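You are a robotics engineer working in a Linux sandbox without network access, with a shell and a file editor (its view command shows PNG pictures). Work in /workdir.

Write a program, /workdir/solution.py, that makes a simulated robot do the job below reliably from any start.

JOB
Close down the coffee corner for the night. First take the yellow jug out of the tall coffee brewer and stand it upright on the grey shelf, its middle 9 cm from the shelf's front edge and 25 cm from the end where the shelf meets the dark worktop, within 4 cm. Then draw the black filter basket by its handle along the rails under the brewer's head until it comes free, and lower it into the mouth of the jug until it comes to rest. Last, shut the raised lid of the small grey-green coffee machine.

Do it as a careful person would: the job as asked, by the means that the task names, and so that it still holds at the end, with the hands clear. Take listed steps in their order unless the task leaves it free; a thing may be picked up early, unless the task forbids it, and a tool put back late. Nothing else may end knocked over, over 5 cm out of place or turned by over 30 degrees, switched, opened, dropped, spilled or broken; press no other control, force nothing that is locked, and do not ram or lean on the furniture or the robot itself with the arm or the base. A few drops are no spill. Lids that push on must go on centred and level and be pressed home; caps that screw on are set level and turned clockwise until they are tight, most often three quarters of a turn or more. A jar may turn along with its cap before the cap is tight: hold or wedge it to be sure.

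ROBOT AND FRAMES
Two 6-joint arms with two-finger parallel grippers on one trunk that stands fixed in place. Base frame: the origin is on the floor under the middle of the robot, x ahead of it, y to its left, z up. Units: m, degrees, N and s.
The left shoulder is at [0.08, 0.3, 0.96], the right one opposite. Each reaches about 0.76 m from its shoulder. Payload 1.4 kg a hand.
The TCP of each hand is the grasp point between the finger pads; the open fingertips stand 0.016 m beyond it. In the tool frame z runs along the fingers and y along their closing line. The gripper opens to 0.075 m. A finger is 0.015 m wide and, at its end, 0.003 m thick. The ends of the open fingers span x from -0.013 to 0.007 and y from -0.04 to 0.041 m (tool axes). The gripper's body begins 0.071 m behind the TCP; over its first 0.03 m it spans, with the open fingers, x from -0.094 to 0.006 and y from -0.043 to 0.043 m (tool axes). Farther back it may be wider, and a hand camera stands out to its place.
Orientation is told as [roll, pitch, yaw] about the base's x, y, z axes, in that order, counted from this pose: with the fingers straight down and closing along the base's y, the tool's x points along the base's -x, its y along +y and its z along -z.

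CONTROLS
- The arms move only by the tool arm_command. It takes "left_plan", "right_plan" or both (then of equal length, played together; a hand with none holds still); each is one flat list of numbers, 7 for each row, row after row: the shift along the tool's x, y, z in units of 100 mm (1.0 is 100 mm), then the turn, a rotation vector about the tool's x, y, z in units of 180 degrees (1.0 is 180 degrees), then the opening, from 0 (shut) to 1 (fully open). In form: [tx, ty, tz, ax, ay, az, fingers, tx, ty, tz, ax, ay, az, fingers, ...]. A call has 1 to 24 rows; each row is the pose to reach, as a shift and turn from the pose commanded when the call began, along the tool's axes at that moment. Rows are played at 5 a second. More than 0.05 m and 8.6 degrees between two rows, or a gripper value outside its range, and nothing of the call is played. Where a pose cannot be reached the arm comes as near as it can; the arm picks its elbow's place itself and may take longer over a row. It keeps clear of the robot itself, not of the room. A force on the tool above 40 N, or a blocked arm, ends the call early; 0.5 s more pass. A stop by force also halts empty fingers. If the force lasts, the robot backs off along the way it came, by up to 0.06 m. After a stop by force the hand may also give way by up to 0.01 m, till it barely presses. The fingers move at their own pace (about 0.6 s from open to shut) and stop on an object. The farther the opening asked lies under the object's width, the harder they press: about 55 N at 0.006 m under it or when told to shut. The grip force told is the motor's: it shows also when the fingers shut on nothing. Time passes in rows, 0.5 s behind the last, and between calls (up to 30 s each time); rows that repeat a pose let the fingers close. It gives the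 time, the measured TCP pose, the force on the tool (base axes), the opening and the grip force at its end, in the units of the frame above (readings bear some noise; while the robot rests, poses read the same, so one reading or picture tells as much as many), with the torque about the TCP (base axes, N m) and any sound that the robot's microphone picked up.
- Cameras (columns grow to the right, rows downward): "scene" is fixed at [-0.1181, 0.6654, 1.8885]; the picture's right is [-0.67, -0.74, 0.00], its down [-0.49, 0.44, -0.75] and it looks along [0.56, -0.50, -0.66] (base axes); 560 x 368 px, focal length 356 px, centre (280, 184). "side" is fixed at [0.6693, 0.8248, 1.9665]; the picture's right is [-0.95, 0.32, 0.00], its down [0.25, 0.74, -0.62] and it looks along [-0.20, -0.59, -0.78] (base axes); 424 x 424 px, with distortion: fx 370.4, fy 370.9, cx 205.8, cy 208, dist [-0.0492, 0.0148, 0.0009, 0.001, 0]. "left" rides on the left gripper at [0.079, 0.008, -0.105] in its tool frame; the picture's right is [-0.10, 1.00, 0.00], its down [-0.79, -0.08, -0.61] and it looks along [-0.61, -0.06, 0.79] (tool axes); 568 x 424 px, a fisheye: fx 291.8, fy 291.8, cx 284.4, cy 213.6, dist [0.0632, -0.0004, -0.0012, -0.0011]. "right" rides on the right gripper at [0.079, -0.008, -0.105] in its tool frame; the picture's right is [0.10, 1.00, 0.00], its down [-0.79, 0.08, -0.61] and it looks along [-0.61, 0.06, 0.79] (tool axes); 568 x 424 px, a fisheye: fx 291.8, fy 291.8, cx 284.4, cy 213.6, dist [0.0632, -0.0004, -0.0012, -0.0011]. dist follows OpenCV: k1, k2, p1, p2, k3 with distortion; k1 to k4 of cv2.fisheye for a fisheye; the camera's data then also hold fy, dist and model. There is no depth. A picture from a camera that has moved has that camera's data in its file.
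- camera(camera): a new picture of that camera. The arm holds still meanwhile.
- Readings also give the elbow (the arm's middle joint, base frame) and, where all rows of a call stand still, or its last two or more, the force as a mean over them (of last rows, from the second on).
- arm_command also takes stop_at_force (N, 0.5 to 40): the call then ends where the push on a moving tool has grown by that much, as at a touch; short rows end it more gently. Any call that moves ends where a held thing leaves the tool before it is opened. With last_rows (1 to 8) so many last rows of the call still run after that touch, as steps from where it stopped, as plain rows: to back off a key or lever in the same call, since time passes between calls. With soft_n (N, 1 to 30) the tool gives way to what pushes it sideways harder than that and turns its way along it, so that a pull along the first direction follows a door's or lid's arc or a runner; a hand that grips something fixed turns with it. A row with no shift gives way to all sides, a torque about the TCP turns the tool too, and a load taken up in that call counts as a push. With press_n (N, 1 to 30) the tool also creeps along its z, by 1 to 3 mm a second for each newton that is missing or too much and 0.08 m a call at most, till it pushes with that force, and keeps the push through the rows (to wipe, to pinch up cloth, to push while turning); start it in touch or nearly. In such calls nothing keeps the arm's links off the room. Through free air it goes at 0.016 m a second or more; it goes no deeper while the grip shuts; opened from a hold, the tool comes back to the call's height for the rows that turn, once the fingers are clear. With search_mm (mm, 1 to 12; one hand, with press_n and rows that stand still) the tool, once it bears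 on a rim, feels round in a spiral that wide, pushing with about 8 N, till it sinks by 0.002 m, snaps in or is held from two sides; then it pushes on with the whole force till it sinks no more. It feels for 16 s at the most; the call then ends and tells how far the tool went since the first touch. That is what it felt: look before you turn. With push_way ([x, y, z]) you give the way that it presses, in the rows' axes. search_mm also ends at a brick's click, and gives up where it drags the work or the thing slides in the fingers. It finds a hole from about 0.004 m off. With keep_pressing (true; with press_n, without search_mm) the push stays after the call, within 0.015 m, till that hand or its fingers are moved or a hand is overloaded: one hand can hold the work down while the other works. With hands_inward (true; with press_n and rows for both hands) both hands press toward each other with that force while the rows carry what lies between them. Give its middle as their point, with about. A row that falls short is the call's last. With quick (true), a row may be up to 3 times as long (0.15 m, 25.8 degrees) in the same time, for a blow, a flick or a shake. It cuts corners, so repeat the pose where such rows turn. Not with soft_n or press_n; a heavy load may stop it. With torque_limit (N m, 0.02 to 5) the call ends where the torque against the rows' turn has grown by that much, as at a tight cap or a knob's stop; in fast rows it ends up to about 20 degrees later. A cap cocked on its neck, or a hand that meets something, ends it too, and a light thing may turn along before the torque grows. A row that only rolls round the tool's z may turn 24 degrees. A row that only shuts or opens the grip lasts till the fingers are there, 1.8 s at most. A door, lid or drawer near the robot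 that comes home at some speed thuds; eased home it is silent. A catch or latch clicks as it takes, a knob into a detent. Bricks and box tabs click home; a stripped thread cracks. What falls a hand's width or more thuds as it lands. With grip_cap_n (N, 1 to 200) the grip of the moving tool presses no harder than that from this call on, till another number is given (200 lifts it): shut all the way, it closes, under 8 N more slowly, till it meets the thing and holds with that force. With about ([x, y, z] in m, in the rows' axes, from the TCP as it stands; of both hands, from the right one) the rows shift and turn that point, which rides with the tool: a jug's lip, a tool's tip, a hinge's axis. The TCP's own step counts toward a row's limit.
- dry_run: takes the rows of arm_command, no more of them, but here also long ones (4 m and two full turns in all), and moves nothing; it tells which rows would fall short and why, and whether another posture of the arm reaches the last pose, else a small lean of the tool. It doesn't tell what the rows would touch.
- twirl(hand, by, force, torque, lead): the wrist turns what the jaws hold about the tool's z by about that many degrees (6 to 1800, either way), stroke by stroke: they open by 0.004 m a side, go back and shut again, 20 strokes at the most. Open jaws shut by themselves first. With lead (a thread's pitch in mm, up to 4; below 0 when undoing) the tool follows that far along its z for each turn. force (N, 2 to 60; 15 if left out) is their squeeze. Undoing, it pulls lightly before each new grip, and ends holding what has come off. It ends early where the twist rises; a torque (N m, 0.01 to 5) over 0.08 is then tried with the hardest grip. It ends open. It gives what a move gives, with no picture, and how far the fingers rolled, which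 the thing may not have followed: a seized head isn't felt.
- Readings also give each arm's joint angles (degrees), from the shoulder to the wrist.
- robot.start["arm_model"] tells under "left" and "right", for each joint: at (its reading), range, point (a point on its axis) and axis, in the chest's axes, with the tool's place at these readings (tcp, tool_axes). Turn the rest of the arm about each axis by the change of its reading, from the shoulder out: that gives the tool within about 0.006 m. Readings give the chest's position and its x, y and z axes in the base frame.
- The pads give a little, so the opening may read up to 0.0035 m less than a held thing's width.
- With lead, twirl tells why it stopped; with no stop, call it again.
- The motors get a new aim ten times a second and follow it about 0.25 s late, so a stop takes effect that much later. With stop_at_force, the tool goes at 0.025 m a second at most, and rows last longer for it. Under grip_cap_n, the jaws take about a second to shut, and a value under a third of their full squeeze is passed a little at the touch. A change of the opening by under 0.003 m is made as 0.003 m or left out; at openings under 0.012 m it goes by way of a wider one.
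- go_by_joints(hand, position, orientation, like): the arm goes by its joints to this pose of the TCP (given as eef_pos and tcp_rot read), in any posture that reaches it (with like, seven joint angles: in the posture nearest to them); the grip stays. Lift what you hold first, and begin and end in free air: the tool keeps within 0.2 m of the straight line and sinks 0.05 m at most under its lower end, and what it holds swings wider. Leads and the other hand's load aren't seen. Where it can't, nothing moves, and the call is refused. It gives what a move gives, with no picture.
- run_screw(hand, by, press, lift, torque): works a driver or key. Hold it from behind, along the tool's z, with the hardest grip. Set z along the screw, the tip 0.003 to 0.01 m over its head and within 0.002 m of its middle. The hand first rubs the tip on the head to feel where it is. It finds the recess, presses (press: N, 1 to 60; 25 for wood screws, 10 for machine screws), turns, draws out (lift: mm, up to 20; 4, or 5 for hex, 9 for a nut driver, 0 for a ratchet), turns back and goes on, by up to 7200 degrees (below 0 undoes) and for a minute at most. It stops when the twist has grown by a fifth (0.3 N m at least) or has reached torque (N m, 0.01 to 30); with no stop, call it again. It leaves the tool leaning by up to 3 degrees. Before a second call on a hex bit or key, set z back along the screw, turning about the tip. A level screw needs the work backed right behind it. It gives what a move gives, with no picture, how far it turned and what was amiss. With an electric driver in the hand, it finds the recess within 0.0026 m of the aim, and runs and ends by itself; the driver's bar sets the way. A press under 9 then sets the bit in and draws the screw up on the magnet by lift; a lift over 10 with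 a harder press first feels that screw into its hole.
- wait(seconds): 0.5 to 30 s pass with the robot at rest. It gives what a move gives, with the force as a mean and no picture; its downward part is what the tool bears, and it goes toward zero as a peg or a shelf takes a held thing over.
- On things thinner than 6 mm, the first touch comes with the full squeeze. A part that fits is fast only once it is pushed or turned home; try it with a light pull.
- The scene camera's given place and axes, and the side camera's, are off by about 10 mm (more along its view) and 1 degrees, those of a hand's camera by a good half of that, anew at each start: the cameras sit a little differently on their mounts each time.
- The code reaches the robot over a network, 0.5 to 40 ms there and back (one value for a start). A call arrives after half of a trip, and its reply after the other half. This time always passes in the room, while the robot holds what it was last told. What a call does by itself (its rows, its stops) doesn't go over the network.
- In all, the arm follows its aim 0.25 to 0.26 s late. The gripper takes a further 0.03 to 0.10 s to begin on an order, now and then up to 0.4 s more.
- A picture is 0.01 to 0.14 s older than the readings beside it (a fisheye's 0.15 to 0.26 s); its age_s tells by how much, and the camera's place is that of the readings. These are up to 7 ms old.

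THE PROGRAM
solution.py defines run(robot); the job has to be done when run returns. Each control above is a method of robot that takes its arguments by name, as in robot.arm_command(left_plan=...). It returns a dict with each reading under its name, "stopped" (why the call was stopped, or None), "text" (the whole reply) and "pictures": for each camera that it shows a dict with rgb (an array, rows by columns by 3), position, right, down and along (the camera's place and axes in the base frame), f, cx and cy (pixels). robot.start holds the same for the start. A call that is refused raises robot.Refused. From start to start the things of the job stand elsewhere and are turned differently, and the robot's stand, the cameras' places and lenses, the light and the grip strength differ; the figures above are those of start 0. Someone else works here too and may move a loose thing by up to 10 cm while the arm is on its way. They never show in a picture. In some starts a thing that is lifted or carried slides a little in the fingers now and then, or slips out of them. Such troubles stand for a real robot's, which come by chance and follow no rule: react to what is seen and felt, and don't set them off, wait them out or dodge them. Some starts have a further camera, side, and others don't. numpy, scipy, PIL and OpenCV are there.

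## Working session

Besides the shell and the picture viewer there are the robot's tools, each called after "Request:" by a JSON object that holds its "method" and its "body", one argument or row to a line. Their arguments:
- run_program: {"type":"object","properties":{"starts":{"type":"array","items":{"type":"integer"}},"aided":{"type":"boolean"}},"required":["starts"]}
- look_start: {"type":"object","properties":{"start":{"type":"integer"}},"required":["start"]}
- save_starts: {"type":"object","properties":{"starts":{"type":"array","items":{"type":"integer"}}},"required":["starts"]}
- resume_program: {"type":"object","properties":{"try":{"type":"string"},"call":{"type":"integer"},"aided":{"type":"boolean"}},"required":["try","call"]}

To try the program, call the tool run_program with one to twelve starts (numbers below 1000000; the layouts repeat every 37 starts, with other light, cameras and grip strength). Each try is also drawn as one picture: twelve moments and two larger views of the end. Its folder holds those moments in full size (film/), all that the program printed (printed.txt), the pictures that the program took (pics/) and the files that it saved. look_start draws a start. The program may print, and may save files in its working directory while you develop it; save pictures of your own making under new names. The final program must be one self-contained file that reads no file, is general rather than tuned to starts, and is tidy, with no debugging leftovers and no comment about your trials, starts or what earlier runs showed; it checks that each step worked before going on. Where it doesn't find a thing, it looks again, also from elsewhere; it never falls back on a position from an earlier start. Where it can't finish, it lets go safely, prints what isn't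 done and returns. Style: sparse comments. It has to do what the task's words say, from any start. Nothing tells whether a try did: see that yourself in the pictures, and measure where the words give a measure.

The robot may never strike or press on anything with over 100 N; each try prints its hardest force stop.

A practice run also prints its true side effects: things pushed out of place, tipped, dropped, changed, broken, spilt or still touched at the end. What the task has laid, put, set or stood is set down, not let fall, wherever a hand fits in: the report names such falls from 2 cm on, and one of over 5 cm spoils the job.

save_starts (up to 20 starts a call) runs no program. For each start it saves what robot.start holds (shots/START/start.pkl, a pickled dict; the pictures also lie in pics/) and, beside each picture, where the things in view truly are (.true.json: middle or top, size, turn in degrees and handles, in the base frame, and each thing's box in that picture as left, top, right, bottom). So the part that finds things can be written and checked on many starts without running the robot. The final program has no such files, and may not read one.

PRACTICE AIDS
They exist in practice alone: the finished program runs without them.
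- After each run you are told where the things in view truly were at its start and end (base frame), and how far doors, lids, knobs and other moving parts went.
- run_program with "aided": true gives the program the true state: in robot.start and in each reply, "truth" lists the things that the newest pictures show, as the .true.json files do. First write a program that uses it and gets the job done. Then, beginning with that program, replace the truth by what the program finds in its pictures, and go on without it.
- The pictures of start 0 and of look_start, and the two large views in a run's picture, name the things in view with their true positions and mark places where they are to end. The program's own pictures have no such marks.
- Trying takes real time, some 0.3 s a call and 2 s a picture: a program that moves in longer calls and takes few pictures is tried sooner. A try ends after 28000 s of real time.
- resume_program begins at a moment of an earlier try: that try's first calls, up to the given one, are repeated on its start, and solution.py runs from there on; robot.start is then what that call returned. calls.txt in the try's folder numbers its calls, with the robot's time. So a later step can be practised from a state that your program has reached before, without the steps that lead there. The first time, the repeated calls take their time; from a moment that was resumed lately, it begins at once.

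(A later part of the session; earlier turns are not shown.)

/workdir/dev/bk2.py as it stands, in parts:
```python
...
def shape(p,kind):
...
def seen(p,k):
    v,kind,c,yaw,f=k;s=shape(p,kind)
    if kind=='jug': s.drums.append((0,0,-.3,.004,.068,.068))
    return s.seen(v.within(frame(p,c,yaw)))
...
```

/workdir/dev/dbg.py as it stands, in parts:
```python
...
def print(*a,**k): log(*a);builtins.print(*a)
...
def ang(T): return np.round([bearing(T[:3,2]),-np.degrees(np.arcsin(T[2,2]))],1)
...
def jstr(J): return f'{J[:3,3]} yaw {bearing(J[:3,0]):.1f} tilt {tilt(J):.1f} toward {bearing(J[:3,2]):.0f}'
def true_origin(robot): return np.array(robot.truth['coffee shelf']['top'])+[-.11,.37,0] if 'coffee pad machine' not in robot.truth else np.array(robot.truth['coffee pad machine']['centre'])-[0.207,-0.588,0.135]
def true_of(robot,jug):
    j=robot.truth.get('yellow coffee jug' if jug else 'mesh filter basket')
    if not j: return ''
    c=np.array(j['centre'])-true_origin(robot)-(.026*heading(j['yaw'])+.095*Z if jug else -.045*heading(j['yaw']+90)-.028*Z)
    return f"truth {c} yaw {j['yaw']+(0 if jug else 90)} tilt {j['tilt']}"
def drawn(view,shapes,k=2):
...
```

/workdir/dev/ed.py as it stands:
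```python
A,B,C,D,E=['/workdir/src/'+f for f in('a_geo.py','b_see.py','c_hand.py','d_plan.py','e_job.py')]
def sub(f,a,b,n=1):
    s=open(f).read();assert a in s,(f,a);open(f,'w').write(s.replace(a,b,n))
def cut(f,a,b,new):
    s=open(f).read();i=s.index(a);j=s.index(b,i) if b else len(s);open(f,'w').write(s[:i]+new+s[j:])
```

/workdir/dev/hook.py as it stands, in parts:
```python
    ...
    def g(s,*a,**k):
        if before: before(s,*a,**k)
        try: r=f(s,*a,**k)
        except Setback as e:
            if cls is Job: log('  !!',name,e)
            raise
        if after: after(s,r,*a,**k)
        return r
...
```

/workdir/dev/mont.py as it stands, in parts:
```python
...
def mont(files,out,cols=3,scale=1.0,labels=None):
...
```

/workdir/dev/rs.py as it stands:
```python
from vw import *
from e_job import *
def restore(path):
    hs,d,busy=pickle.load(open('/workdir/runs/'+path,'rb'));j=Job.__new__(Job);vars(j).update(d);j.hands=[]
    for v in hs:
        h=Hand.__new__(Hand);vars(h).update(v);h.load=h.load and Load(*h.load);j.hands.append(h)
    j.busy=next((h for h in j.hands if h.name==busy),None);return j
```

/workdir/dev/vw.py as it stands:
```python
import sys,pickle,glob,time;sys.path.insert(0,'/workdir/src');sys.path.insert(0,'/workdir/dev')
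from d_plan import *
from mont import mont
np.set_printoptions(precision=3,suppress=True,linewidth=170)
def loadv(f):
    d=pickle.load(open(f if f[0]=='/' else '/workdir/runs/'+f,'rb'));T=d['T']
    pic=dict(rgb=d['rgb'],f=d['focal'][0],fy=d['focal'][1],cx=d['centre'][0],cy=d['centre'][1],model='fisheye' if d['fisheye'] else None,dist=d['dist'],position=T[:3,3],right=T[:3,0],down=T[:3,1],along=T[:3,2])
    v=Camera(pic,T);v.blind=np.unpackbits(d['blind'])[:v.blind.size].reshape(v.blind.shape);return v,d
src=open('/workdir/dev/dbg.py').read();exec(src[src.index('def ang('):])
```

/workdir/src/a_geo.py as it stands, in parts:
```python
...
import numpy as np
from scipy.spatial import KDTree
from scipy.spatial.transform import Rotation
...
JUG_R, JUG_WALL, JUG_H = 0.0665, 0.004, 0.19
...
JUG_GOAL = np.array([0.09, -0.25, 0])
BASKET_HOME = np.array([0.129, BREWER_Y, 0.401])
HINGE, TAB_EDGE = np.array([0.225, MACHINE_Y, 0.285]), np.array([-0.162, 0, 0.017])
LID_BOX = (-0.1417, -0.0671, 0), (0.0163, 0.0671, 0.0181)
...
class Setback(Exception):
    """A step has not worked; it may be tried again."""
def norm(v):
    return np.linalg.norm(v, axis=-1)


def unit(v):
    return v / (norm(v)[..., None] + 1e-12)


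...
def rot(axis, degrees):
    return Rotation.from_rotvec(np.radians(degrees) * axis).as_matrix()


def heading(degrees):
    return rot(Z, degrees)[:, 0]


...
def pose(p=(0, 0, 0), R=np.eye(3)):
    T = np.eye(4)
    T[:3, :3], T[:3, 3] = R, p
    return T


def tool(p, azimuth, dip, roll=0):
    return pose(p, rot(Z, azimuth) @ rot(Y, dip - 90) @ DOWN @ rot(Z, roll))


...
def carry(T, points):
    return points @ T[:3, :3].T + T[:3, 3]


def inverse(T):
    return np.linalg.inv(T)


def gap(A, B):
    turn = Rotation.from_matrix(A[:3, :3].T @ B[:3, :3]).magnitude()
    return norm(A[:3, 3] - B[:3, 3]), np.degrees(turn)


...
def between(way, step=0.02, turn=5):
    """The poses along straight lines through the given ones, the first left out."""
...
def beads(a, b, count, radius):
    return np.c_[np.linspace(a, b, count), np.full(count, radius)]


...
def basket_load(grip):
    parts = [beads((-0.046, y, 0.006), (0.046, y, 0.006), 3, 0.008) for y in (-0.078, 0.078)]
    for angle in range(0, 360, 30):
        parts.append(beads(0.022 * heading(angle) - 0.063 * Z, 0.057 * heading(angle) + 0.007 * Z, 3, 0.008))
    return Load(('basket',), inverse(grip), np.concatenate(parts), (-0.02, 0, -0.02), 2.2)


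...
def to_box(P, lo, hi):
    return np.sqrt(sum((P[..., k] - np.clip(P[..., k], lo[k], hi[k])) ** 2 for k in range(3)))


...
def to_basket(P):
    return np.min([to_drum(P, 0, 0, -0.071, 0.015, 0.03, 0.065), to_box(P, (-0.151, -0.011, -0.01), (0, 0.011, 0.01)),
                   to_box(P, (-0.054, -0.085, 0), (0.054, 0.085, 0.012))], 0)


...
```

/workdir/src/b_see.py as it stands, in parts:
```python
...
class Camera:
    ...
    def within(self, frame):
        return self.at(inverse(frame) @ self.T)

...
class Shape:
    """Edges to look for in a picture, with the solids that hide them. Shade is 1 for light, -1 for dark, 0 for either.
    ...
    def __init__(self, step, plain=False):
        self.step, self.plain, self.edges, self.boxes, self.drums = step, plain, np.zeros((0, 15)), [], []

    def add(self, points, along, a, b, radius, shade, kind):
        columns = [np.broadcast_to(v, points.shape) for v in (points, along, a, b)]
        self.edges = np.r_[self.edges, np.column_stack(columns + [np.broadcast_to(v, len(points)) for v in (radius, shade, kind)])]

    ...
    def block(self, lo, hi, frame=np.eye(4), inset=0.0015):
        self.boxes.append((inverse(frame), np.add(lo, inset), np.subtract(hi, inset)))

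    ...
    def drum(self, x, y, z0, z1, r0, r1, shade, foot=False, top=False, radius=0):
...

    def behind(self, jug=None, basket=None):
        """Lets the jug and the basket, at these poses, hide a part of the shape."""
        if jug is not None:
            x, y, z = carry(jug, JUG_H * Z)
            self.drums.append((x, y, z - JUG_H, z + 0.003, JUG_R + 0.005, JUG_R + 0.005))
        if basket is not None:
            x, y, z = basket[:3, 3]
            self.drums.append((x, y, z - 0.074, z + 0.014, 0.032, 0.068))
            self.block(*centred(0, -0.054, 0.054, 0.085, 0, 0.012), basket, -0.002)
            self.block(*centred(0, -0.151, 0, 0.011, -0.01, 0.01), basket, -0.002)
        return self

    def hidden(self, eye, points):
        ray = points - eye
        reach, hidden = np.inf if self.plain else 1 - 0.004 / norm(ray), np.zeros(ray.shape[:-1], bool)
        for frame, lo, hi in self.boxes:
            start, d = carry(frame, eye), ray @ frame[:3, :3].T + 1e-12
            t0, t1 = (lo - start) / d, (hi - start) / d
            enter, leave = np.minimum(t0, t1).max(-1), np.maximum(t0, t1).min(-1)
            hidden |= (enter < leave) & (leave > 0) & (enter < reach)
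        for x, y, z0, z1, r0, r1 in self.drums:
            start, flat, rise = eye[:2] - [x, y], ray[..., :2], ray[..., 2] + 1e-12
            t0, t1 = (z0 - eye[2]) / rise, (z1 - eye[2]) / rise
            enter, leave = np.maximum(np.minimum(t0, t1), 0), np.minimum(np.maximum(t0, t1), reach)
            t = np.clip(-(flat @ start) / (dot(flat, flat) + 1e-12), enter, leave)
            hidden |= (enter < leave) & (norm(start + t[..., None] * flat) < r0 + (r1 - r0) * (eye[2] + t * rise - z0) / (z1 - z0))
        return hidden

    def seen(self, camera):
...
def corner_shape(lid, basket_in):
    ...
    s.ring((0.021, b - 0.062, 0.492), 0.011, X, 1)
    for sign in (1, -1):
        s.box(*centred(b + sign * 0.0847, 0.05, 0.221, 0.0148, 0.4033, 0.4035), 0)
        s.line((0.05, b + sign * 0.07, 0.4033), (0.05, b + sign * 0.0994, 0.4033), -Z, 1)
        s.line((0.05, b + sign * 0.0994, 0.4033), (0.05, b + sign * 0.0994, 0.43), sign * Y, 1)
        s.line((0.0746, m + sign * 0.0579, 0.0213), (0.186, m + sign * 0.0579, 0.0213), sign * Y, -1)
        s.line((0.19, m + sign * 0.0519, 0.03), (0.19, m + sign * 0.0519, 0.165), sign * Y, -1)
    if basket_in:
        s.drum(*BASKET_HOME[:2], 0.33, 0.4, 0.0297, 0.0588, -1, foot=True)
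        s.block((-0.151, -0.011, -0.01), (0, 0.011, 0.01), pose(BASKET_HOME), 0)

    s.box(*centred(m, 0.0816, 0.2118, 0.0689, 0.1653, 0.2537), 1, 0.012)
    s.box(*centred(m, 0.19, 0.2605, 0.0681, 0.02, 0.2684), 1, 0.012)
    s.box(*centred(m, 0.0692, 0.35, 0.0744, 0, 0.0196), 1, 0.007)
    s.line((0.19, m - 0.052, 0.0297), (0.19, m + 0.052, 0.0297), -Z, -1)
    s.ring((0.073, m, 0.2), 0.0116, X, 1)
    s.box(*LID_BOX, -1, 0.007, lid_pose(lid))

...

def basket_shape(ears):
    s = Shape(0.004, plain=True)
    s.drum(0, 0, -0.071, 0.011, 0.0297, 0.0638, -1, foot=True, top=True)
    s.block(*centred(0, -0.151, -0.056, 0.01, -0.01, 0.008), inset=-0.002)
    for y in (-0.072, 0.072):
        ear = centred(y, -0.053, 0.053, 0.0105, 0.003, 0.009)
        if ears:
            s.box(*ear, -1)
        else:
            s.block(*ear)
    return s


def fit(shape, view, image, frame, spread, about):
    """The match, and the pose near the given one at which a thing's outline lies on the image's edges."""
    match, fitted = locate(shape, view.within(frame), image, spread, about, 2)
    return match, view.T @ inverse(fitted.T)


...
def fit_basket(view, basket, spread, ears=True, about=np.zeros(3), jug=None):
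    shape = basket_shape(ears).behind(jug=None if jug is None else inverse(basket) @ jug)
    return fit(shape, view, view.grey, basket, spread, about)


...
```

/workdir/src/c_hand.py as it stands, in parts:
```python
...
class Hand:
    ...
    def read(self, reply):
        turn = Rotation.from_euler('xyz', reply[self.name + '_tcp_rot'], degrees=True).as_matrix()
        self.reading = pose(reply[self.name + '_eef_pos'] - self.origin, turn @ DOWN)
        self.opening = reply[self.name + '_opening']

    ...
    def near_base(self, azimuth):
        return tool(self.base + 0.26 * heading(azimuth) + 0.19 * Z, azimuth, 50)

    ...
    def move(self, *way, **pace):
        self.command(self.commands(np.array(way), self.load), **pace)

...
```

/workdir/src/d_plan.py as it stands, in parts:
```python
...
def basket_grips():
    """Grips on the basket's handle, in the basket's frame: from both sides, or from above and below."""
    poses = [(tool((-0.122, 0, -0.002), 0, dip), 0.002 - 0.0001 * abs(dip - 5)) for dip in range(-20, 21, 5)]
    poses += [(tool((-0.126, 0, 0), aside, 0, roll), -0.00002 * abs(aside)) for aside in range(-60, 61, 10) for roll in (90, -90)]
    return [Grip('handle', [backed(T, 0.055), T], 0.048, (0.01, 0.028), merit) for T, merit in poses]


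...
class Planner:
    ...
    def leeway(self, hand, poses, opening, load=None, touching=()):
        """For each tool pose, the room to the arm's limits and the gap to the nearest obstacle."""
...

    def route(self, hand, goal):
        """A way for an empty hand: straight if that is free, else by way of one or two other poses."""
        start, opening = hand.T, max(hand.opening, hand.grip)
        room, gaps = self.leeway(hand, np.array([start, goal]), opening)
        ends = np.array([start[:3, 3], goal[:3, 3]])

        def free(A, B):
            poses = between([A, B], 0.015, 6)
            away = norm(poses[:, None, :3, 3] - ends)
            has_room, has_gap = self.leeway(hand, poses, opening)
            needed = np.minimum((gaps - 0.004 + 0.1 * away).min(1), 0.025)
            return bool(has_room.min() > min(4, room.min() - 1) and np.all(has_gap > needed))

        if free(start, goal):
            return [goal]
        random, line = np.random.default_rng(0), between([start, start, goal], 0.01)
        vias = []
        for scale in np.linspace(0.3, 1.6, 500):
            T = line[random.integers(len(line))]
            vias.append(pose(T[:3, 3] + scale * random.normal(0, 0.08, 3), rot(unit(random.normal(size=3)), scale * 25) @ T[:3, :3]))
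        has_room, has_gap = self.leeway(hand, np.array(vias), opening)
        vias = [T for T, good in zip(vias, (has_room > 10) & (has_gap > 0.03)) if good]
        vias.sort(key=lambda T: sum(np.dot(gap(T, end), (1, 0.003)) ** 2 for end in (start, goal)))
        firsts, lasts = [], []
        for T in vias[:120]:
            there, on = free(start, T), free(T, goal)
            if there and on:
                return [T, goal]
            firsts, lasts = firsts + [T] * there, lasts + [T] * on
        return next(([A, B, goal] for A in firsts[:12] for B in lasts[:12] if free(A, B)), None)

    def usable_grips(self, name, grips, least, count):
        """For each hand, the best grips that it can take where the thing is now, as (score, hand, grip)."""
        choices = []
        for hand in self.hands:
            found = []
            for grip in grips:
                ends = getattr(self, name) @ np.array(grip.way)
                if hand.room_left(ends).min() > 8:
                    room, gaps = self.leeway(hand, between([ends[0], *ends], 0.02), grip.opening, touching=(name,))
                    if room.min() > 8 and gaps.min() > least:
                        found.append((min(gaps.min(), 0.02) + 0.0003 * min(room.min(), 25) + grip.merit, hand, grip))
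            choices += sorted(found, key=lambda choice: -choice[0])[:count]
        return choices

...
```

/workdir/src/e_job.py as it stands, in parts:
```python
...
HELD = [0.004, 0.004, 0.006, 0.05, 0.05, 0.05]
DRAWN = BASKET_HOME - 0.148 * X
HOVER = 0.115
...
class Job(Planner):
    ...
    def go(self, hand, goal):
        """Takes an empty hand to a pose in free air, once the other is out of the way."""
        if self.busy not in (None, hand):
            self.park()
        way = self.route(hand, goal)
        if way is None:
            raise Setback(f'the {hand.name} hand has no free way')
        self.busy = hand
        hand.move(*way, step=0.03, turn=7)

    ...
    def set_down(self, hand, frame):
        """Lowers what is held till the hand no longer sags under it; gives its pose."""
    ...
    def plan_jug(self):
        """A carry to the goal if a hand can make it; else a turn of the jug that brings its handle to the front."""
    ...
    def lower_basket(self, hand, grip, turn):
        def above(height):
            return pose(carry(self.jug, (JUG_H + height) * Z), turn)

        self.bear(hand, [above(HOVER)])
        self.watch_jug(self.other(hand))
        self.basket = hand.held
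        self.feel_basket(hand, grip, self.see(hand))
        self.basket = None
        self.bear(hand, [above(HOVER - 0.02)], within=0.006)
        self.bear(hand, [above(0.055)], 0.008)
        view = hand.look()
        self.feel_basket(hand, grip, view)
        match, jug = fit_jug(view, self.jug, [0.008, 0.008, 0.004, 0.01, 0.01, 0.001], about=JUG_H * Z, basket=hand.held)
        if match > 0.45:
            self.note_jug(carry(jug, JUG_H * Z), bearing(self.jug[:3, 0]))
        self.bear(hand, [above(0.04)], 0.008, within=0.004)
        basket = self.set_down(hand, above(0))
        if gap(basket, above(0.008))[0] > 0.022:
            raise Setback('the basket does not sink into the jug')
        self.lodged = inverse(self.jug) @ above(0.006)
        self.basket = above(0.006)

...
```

View /workdir/dev/m.png

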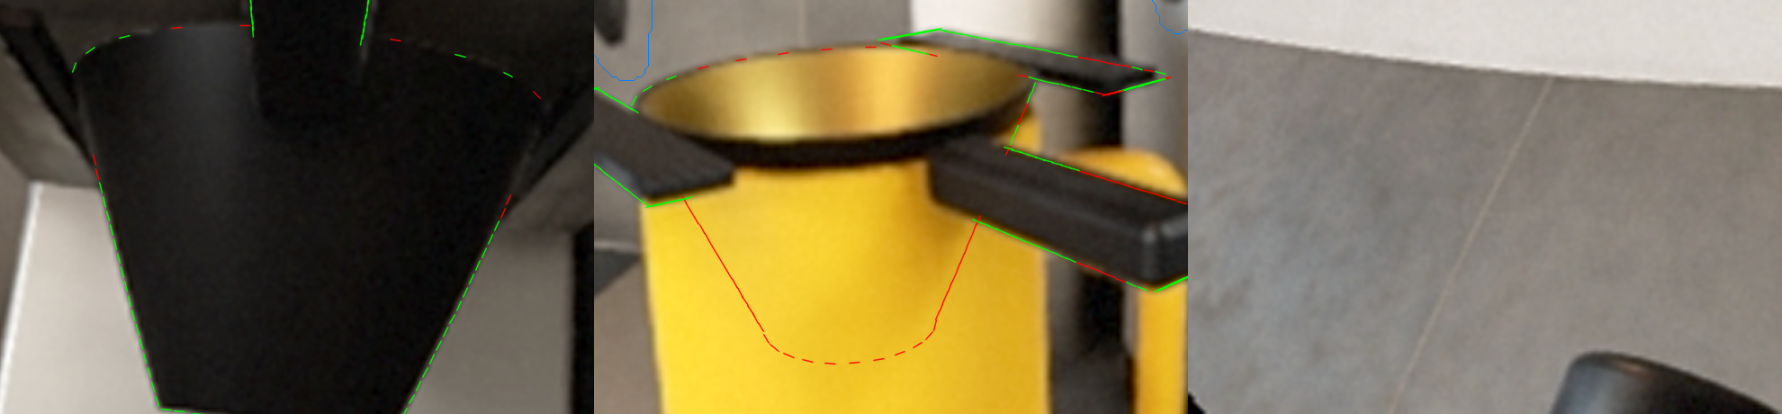

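```bash
cd /workdir/dev; python - <<'X'
from ed import *
sub(A,"BASKET_HOME = np.array([0.129,","BASKET_HOME = np.array([0.126,")
sub(A,"beads((-0.046, y, 0.006), (0.046, y, 0.006), 3, 0.008) for y in (-0.078, 0.078)","beads((-0.053, y, 0.008), (0.053, y, 0.008), 4, 0.007) for y in (-0.082, 0.082)")
sub(A,"to_box(P, (-0.151, -0.011, -0.01), (0, 0.011, 0.01))","to_box(P, *HANDLE_BOX)")
sub(A,"to_box(P, (-0.054, -0.085, 0), (0.054, 0.085, 0.012))","to_box(P, *EARS_BOX)")
sub(A,"HINGE, TAB_EDGE","HANDLE_BOX = (-0.148, -0.0105, -0.008), (-0.062, 0.0105, 0.008)\nEARS_BOX = (-0.058, -0.088, 0.005), (0.058, 0.088, 0.011)\nHINGE, TAB_EDGE")
sub(A,"from scipy.spatial import KDTree","from scipy.sparse.csgraph import dijkstra\nfrom scipy.spatial import KDTree")
sub(B,"self.step, self.plain, self.edges, self.boxes, self.drums = step, plain, np.zeros((0, 15)), [], []","self.step, self.plain, self.edges, self.boxes, self.drums, self.screen = step, plain, np.zeros((0, 15)), [], [], None")
cut(B,"    def behind(","    def hidden(",'''    def behind(self, jug=None, basket=None):
        """Lets the jug and the basket, at these poses, hide a part of the shape."""
        self.screen = Shape(1)
        if jug is not None:
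            x, y, z = carry(jug, JUG_H * Z)
            self.screen.drums.append((x, y, z - JUG_H, z + 0.003, JUG_R + 0.004, JUG_R + 0.004))
        if basket is not None:
            x, y, z = basket[:3, 3]
            self.screen.drums.append((x, y, z - 0.074, z + 0.016, 0.032, 0.069))
            for box in (HANDLE_BOX, EARS_BOX):
                self.screen.block(*box, basket, -0.003)
        return self

''')
sub(B,"        return hidden\n","        return hidden | self.screen.hidden(eye, points) if self.screen else hidden\n")
sub(B,"""        s.drum(*BASKET_HOME[:2], 0.33, 0.4, 0.0297, 0.0588, -1, foot=True)
        s.block((-0.151, -0.011, -0.01), (0, 0.011, 0.01), pose(BASKET_HOME), 0)""","""        s.drum(*BASKET_HOME[:2], 0.33, 0.4, 0.0295, 0.059, -1, foot=True)
        s.block(*HANDLE_BOX, pose(BASKET_HOME), 0)""")
cut(B,"def basket_shape","def fit(",'''def basket_shape(ears):
    s = Shape(0.004, plain=True)
    s.drum(0, 0, -0.071, 0.013, 0.0295, 0.065, -1, foot=True, top=True)
    s.box(*HANDLE_BOX, 0, 0.003)
    (x0, y0, z0), (x1, y1, z1) = EARS_BOX
    for ear in (((x0, y0, z0), (x1, -0.064, z1)), ((x0, 0.064, z0), (x1, y1, z1))):
        if ears:
            s.box(*ear, -1)
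        else:
            s.block(*ear)
    return s


''')
sub(D,"tool((-0.122, 0, -0.002), 0, dip)","tool((-0.119, 0, -0.002), 0, dip)")
sub(D,"tool((-0.126, 0, 0), aside","tool((-0.123, 0, 0), aside")
cut(D,"    def route(","    def usable_grips",'''    def route(self, hand, goal):
        """A way for an empty hand: straight if that is free, else the shortest through a web of free poses."""
        start, opening = hand.T, max(hand.opening, hand.grip)
        room, gaps = self.leeway(hand, np.array([start, goal]), opening)
        ends = np.array([start[:3, 3], goal[:3, 3]])

        def free(A, B):
            poses = between([A, B], 0.015, 6)
            away = norm(poses[:, None, :3, 3] - ends)
            has_room, has_gap = self.leeway(hand, poses, opening)
            needed = np.minimum((gaps - 0.004 + 0.1 * away).min(1), 0.025)
            return has_room.min() > min(4, room.min() - 1) and np.all(has_gap > needed)

        if free(start, goal):
            return [goal]
        random = np.random.default_rng(0)
        line = np.concatenate([between([start, goal], 0.01)] + [[start, goal]] * 4)
        vias = [pose(T[:3, 3] + scale * random.normal(0, 0.08, 3), rot(unit(random.normal(size=3)), scale * 25) @ T[:3, :3])
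                for T, scale in zip(random.choice(line, 1500), random.uniform(0.15, 1.5, 1500))]
        vias = np.array([hand.near_base(azimuth) for azimuth in range(-80, 81, 10)] + vias)
        has_room, has_gap = self.leeway(hand, vias, opening)
        nodes = np.concatenate([[start, goal], vias[(has_room > 10) & (has_gap > 0.03)][:250]])
        features = np.c_[nodes[:, :3, 3], 0.12 * nodes[:, :3, :3].reshape(-1, 9)]
        lengths, checked = norm(features[:, None] - features) ** 2 + 0.015, set()
        for _ in range(300):
            came, path = dijkstra(lengths, indices=1, return_predecessors=True)[1], [0]
            while path[-1] > 1 or len(path) == 1:
                path.append(came[path[-1]])
            if path[-1] < 0:
                break
            for a, b in set(zip(path, path[1:])) - checked:
                if free(nodes[a], nodes[b]):
                    checked.add((a, b))
                else:
                    lengths[a, b] = lengths[b, a] = np.inf
            if checked.issuperset(zip(path, path[1:])):
                return list(nodes[path[1:]])
        raise Setback(f'the {hand.name} hand has no free way')

''')
sub(E,"""        way = self.route(hand, goal)
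        if way is None:
            raise Setback(f'the {hand.name} hand has no free way')
        self.busy = hand
        hand.move(*way, step=0.03, turn=7)""","""        self.busy = hand
        hand.move(*self.route(hand, goal), step=0.03, turn=7)""")
sub(E,"return pose(carry(self.jug, (JUG_H + height) * Z), turn)","return pose(carry(self.jug, (JUG_H + height) * Z) - 0.004 * turn[:, 0], turn)")
sub(E,"DRAWN = BASKET_HOME - 0.148 * X","DRAWN = BASKET_HOME - 0.15 * X")
sub(E,"above(0.006)","above(0)",2)
sub(E,"self.set_down(hand, above(0))","self.set_down(hand, above(-0.006))")
sub(E,"gap(basket, above(0.008))[0] > 0.022","gap(basket, above(0.003))[0] > 0.022")
s=open('dbg.py').read().replace('-.045*heading','-.042*heading');open('dbg.py','w').write(s)
X
python - <<'E'
from rs import *
j=restore('016_start0/state012.pkl');h,g,fr=j.plan_jug();G=j.jug@g.way[0];h.grip=g.opening
print(j.leeway(h,between([h.T,G],.04,10),.075))
t=time.time();w=j.route(h,G);print([(T[:3,3],ang(T)) for T in w],time.time()-t)
ims=[]
for f in sorted(glob.glob('/workdir/runs/016_start*/v*_basket.pkl')):
    v,d=loadv(f);R=type('R',(),dict(truth=d['truth']));home=d['spread'][0]>.01
    j=d['truth'].get('yellow coffee jug');J=pose(np.array(j['centre'])-true_origin(R)-.026*heading(j['yaw'])-.095*Z)
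    pr=d['prior']@pose((-.003,0,0))
    m,B=fit_basket(v,pr,d['spread'],not home,d['about']+(.003,0,0),J);print(f[14:],round(m,2),len(basket_shape(not home).behind(inverse(B)@J).seen(v.within(B))[0]),jstr(B),true_of(R,0))
    ims.append(drawn(v,[(basket_shape(not home).behind(inverse(B)@J),B,'grey')])[230:,200:950])
mont(ims,'/workdir/dev/m.png',4,.62)
E
```

```text
(array([17.192, 21.713, 26.403, 31.492, 37.246, 43.884, 49.65 , 46.68 , 44.542, 43.212, 42.661, 42.851, 43.726, 45.22 , 47.256]), array([ 0.055,  0.055,  0.055,  0.055,  0.055,  0.055,  0.055,  0.055,  0.055,  0.055,  0.046,  0.03 ,  0.018, -0.   ,  0.021]))
[(array([-0.114, -0.306,  0.236]), array([25.8, 43.8])), (array([-0.056, -0.42 ,  0.217]), array([ 9.7, 33.7])), (array([-0.033, -0.517,  0.184]), array([ 8.8, 23.1])), (array([-0.005, -0.605,  0.19 ]), array([-2. , 16.6])), (array([ 0.032, -0.741,  0.149]), array([-13.1,   7. ])), (array([ 0.075, -0.718,  0.153]), array([-10.,   0.]))] 0.5412144660949707
016_start10/v044_basket.pkl 0.53 129 [ 0.127 -0.805  0.4  ] yaw 0.3 tilt 0.1 toward -72 truth [ 0.126 -0.805  0.401] yaw 0.0 tilt 0
016_start10/v051_basket.pkl 0.44 222 [-0.015 -0.804  0.405] yaw 0.0 tilt 1.1 toward -157 truth [-0.016 -0.806  0.403] yaw 0.0 tilt 1
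016_start10/v060_basket.pkl 0.48 230 [ 0.09  -0.245  0.293] yaw 50.3 tilt 5.7 toward 62 truth [ 0.086 -0.25   0.295] yaw 50.0 tilt 7
016_start10/v064_basket.pkl 0.56 184 [ 0.096 -0.24   0.232] yaw 50.2 tilt 1.2 toward 57 truth [ 0.093 -0.243  0.23 ] yaw 50.0 tilt 2
016_start12/v042_basket.pkl 0.64 118 [ 0.127 -0.805  0.401] yaw 0.3 tilt 0.1 toward -173 truth [ 0.126 -0.805  0.401] yaw 0.0 tilt 0
016_start12/v050_basket.pkl 0.41 202 [-0.017 -0.802  0.398] yaw -0.1 tilt 0.9 toward -119 truth [-0.018 -0.799  0.396] yaw 0.0 tilt 0
016_start12/v060_basket.pkl 0.48 202 [ 0.11  -0.248  0.299] yaw 30.8 tilt 2.1 toward 28 truth [ 0.109 -0.25   0.299] yaw 30.0 tilt 3
016_start12/v064_basket.pkl 0.49 167 [ 0.113 -0.245  0.236] yaw 30.1 tilt 1.3 toward 47 truth [ 0.115 -0.248  0.235] yaw 29.0 tilt 2
016_start26/v073_basket.pkl 0.71 85 [ 0.129 -0.805  0.4  ] yaw -0.1 tilt 0.2 toward 139 truth [ 0.126 -0.805  0.401] yaw 0.0 tilt 0
016_start26/v081_basket.pkl 0.69 67 [-0.019 -0.806  0.399] yaw 0.4 tilt 2.0 toward -106 truth [-0.023 -0.81   0.397] yaw 0.0 tilt 2
016_start26/v091_basket.pkl 0.56 75 [ 0.097 -0.276  0.29 ] yaw 52.6 tilt 6.3 toward 1 truth [ 0.094 -0.276  0.294] yaw 51.0 tilt 5
016_start26/v094_basket.pkl 0.71 50 [ 0.087 -0.27   0.241] yaw 57.4 tilt 1.8 toward 6 truth [ 0.102 -0.281  0.244] yaw 50.0 tilt 2
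```

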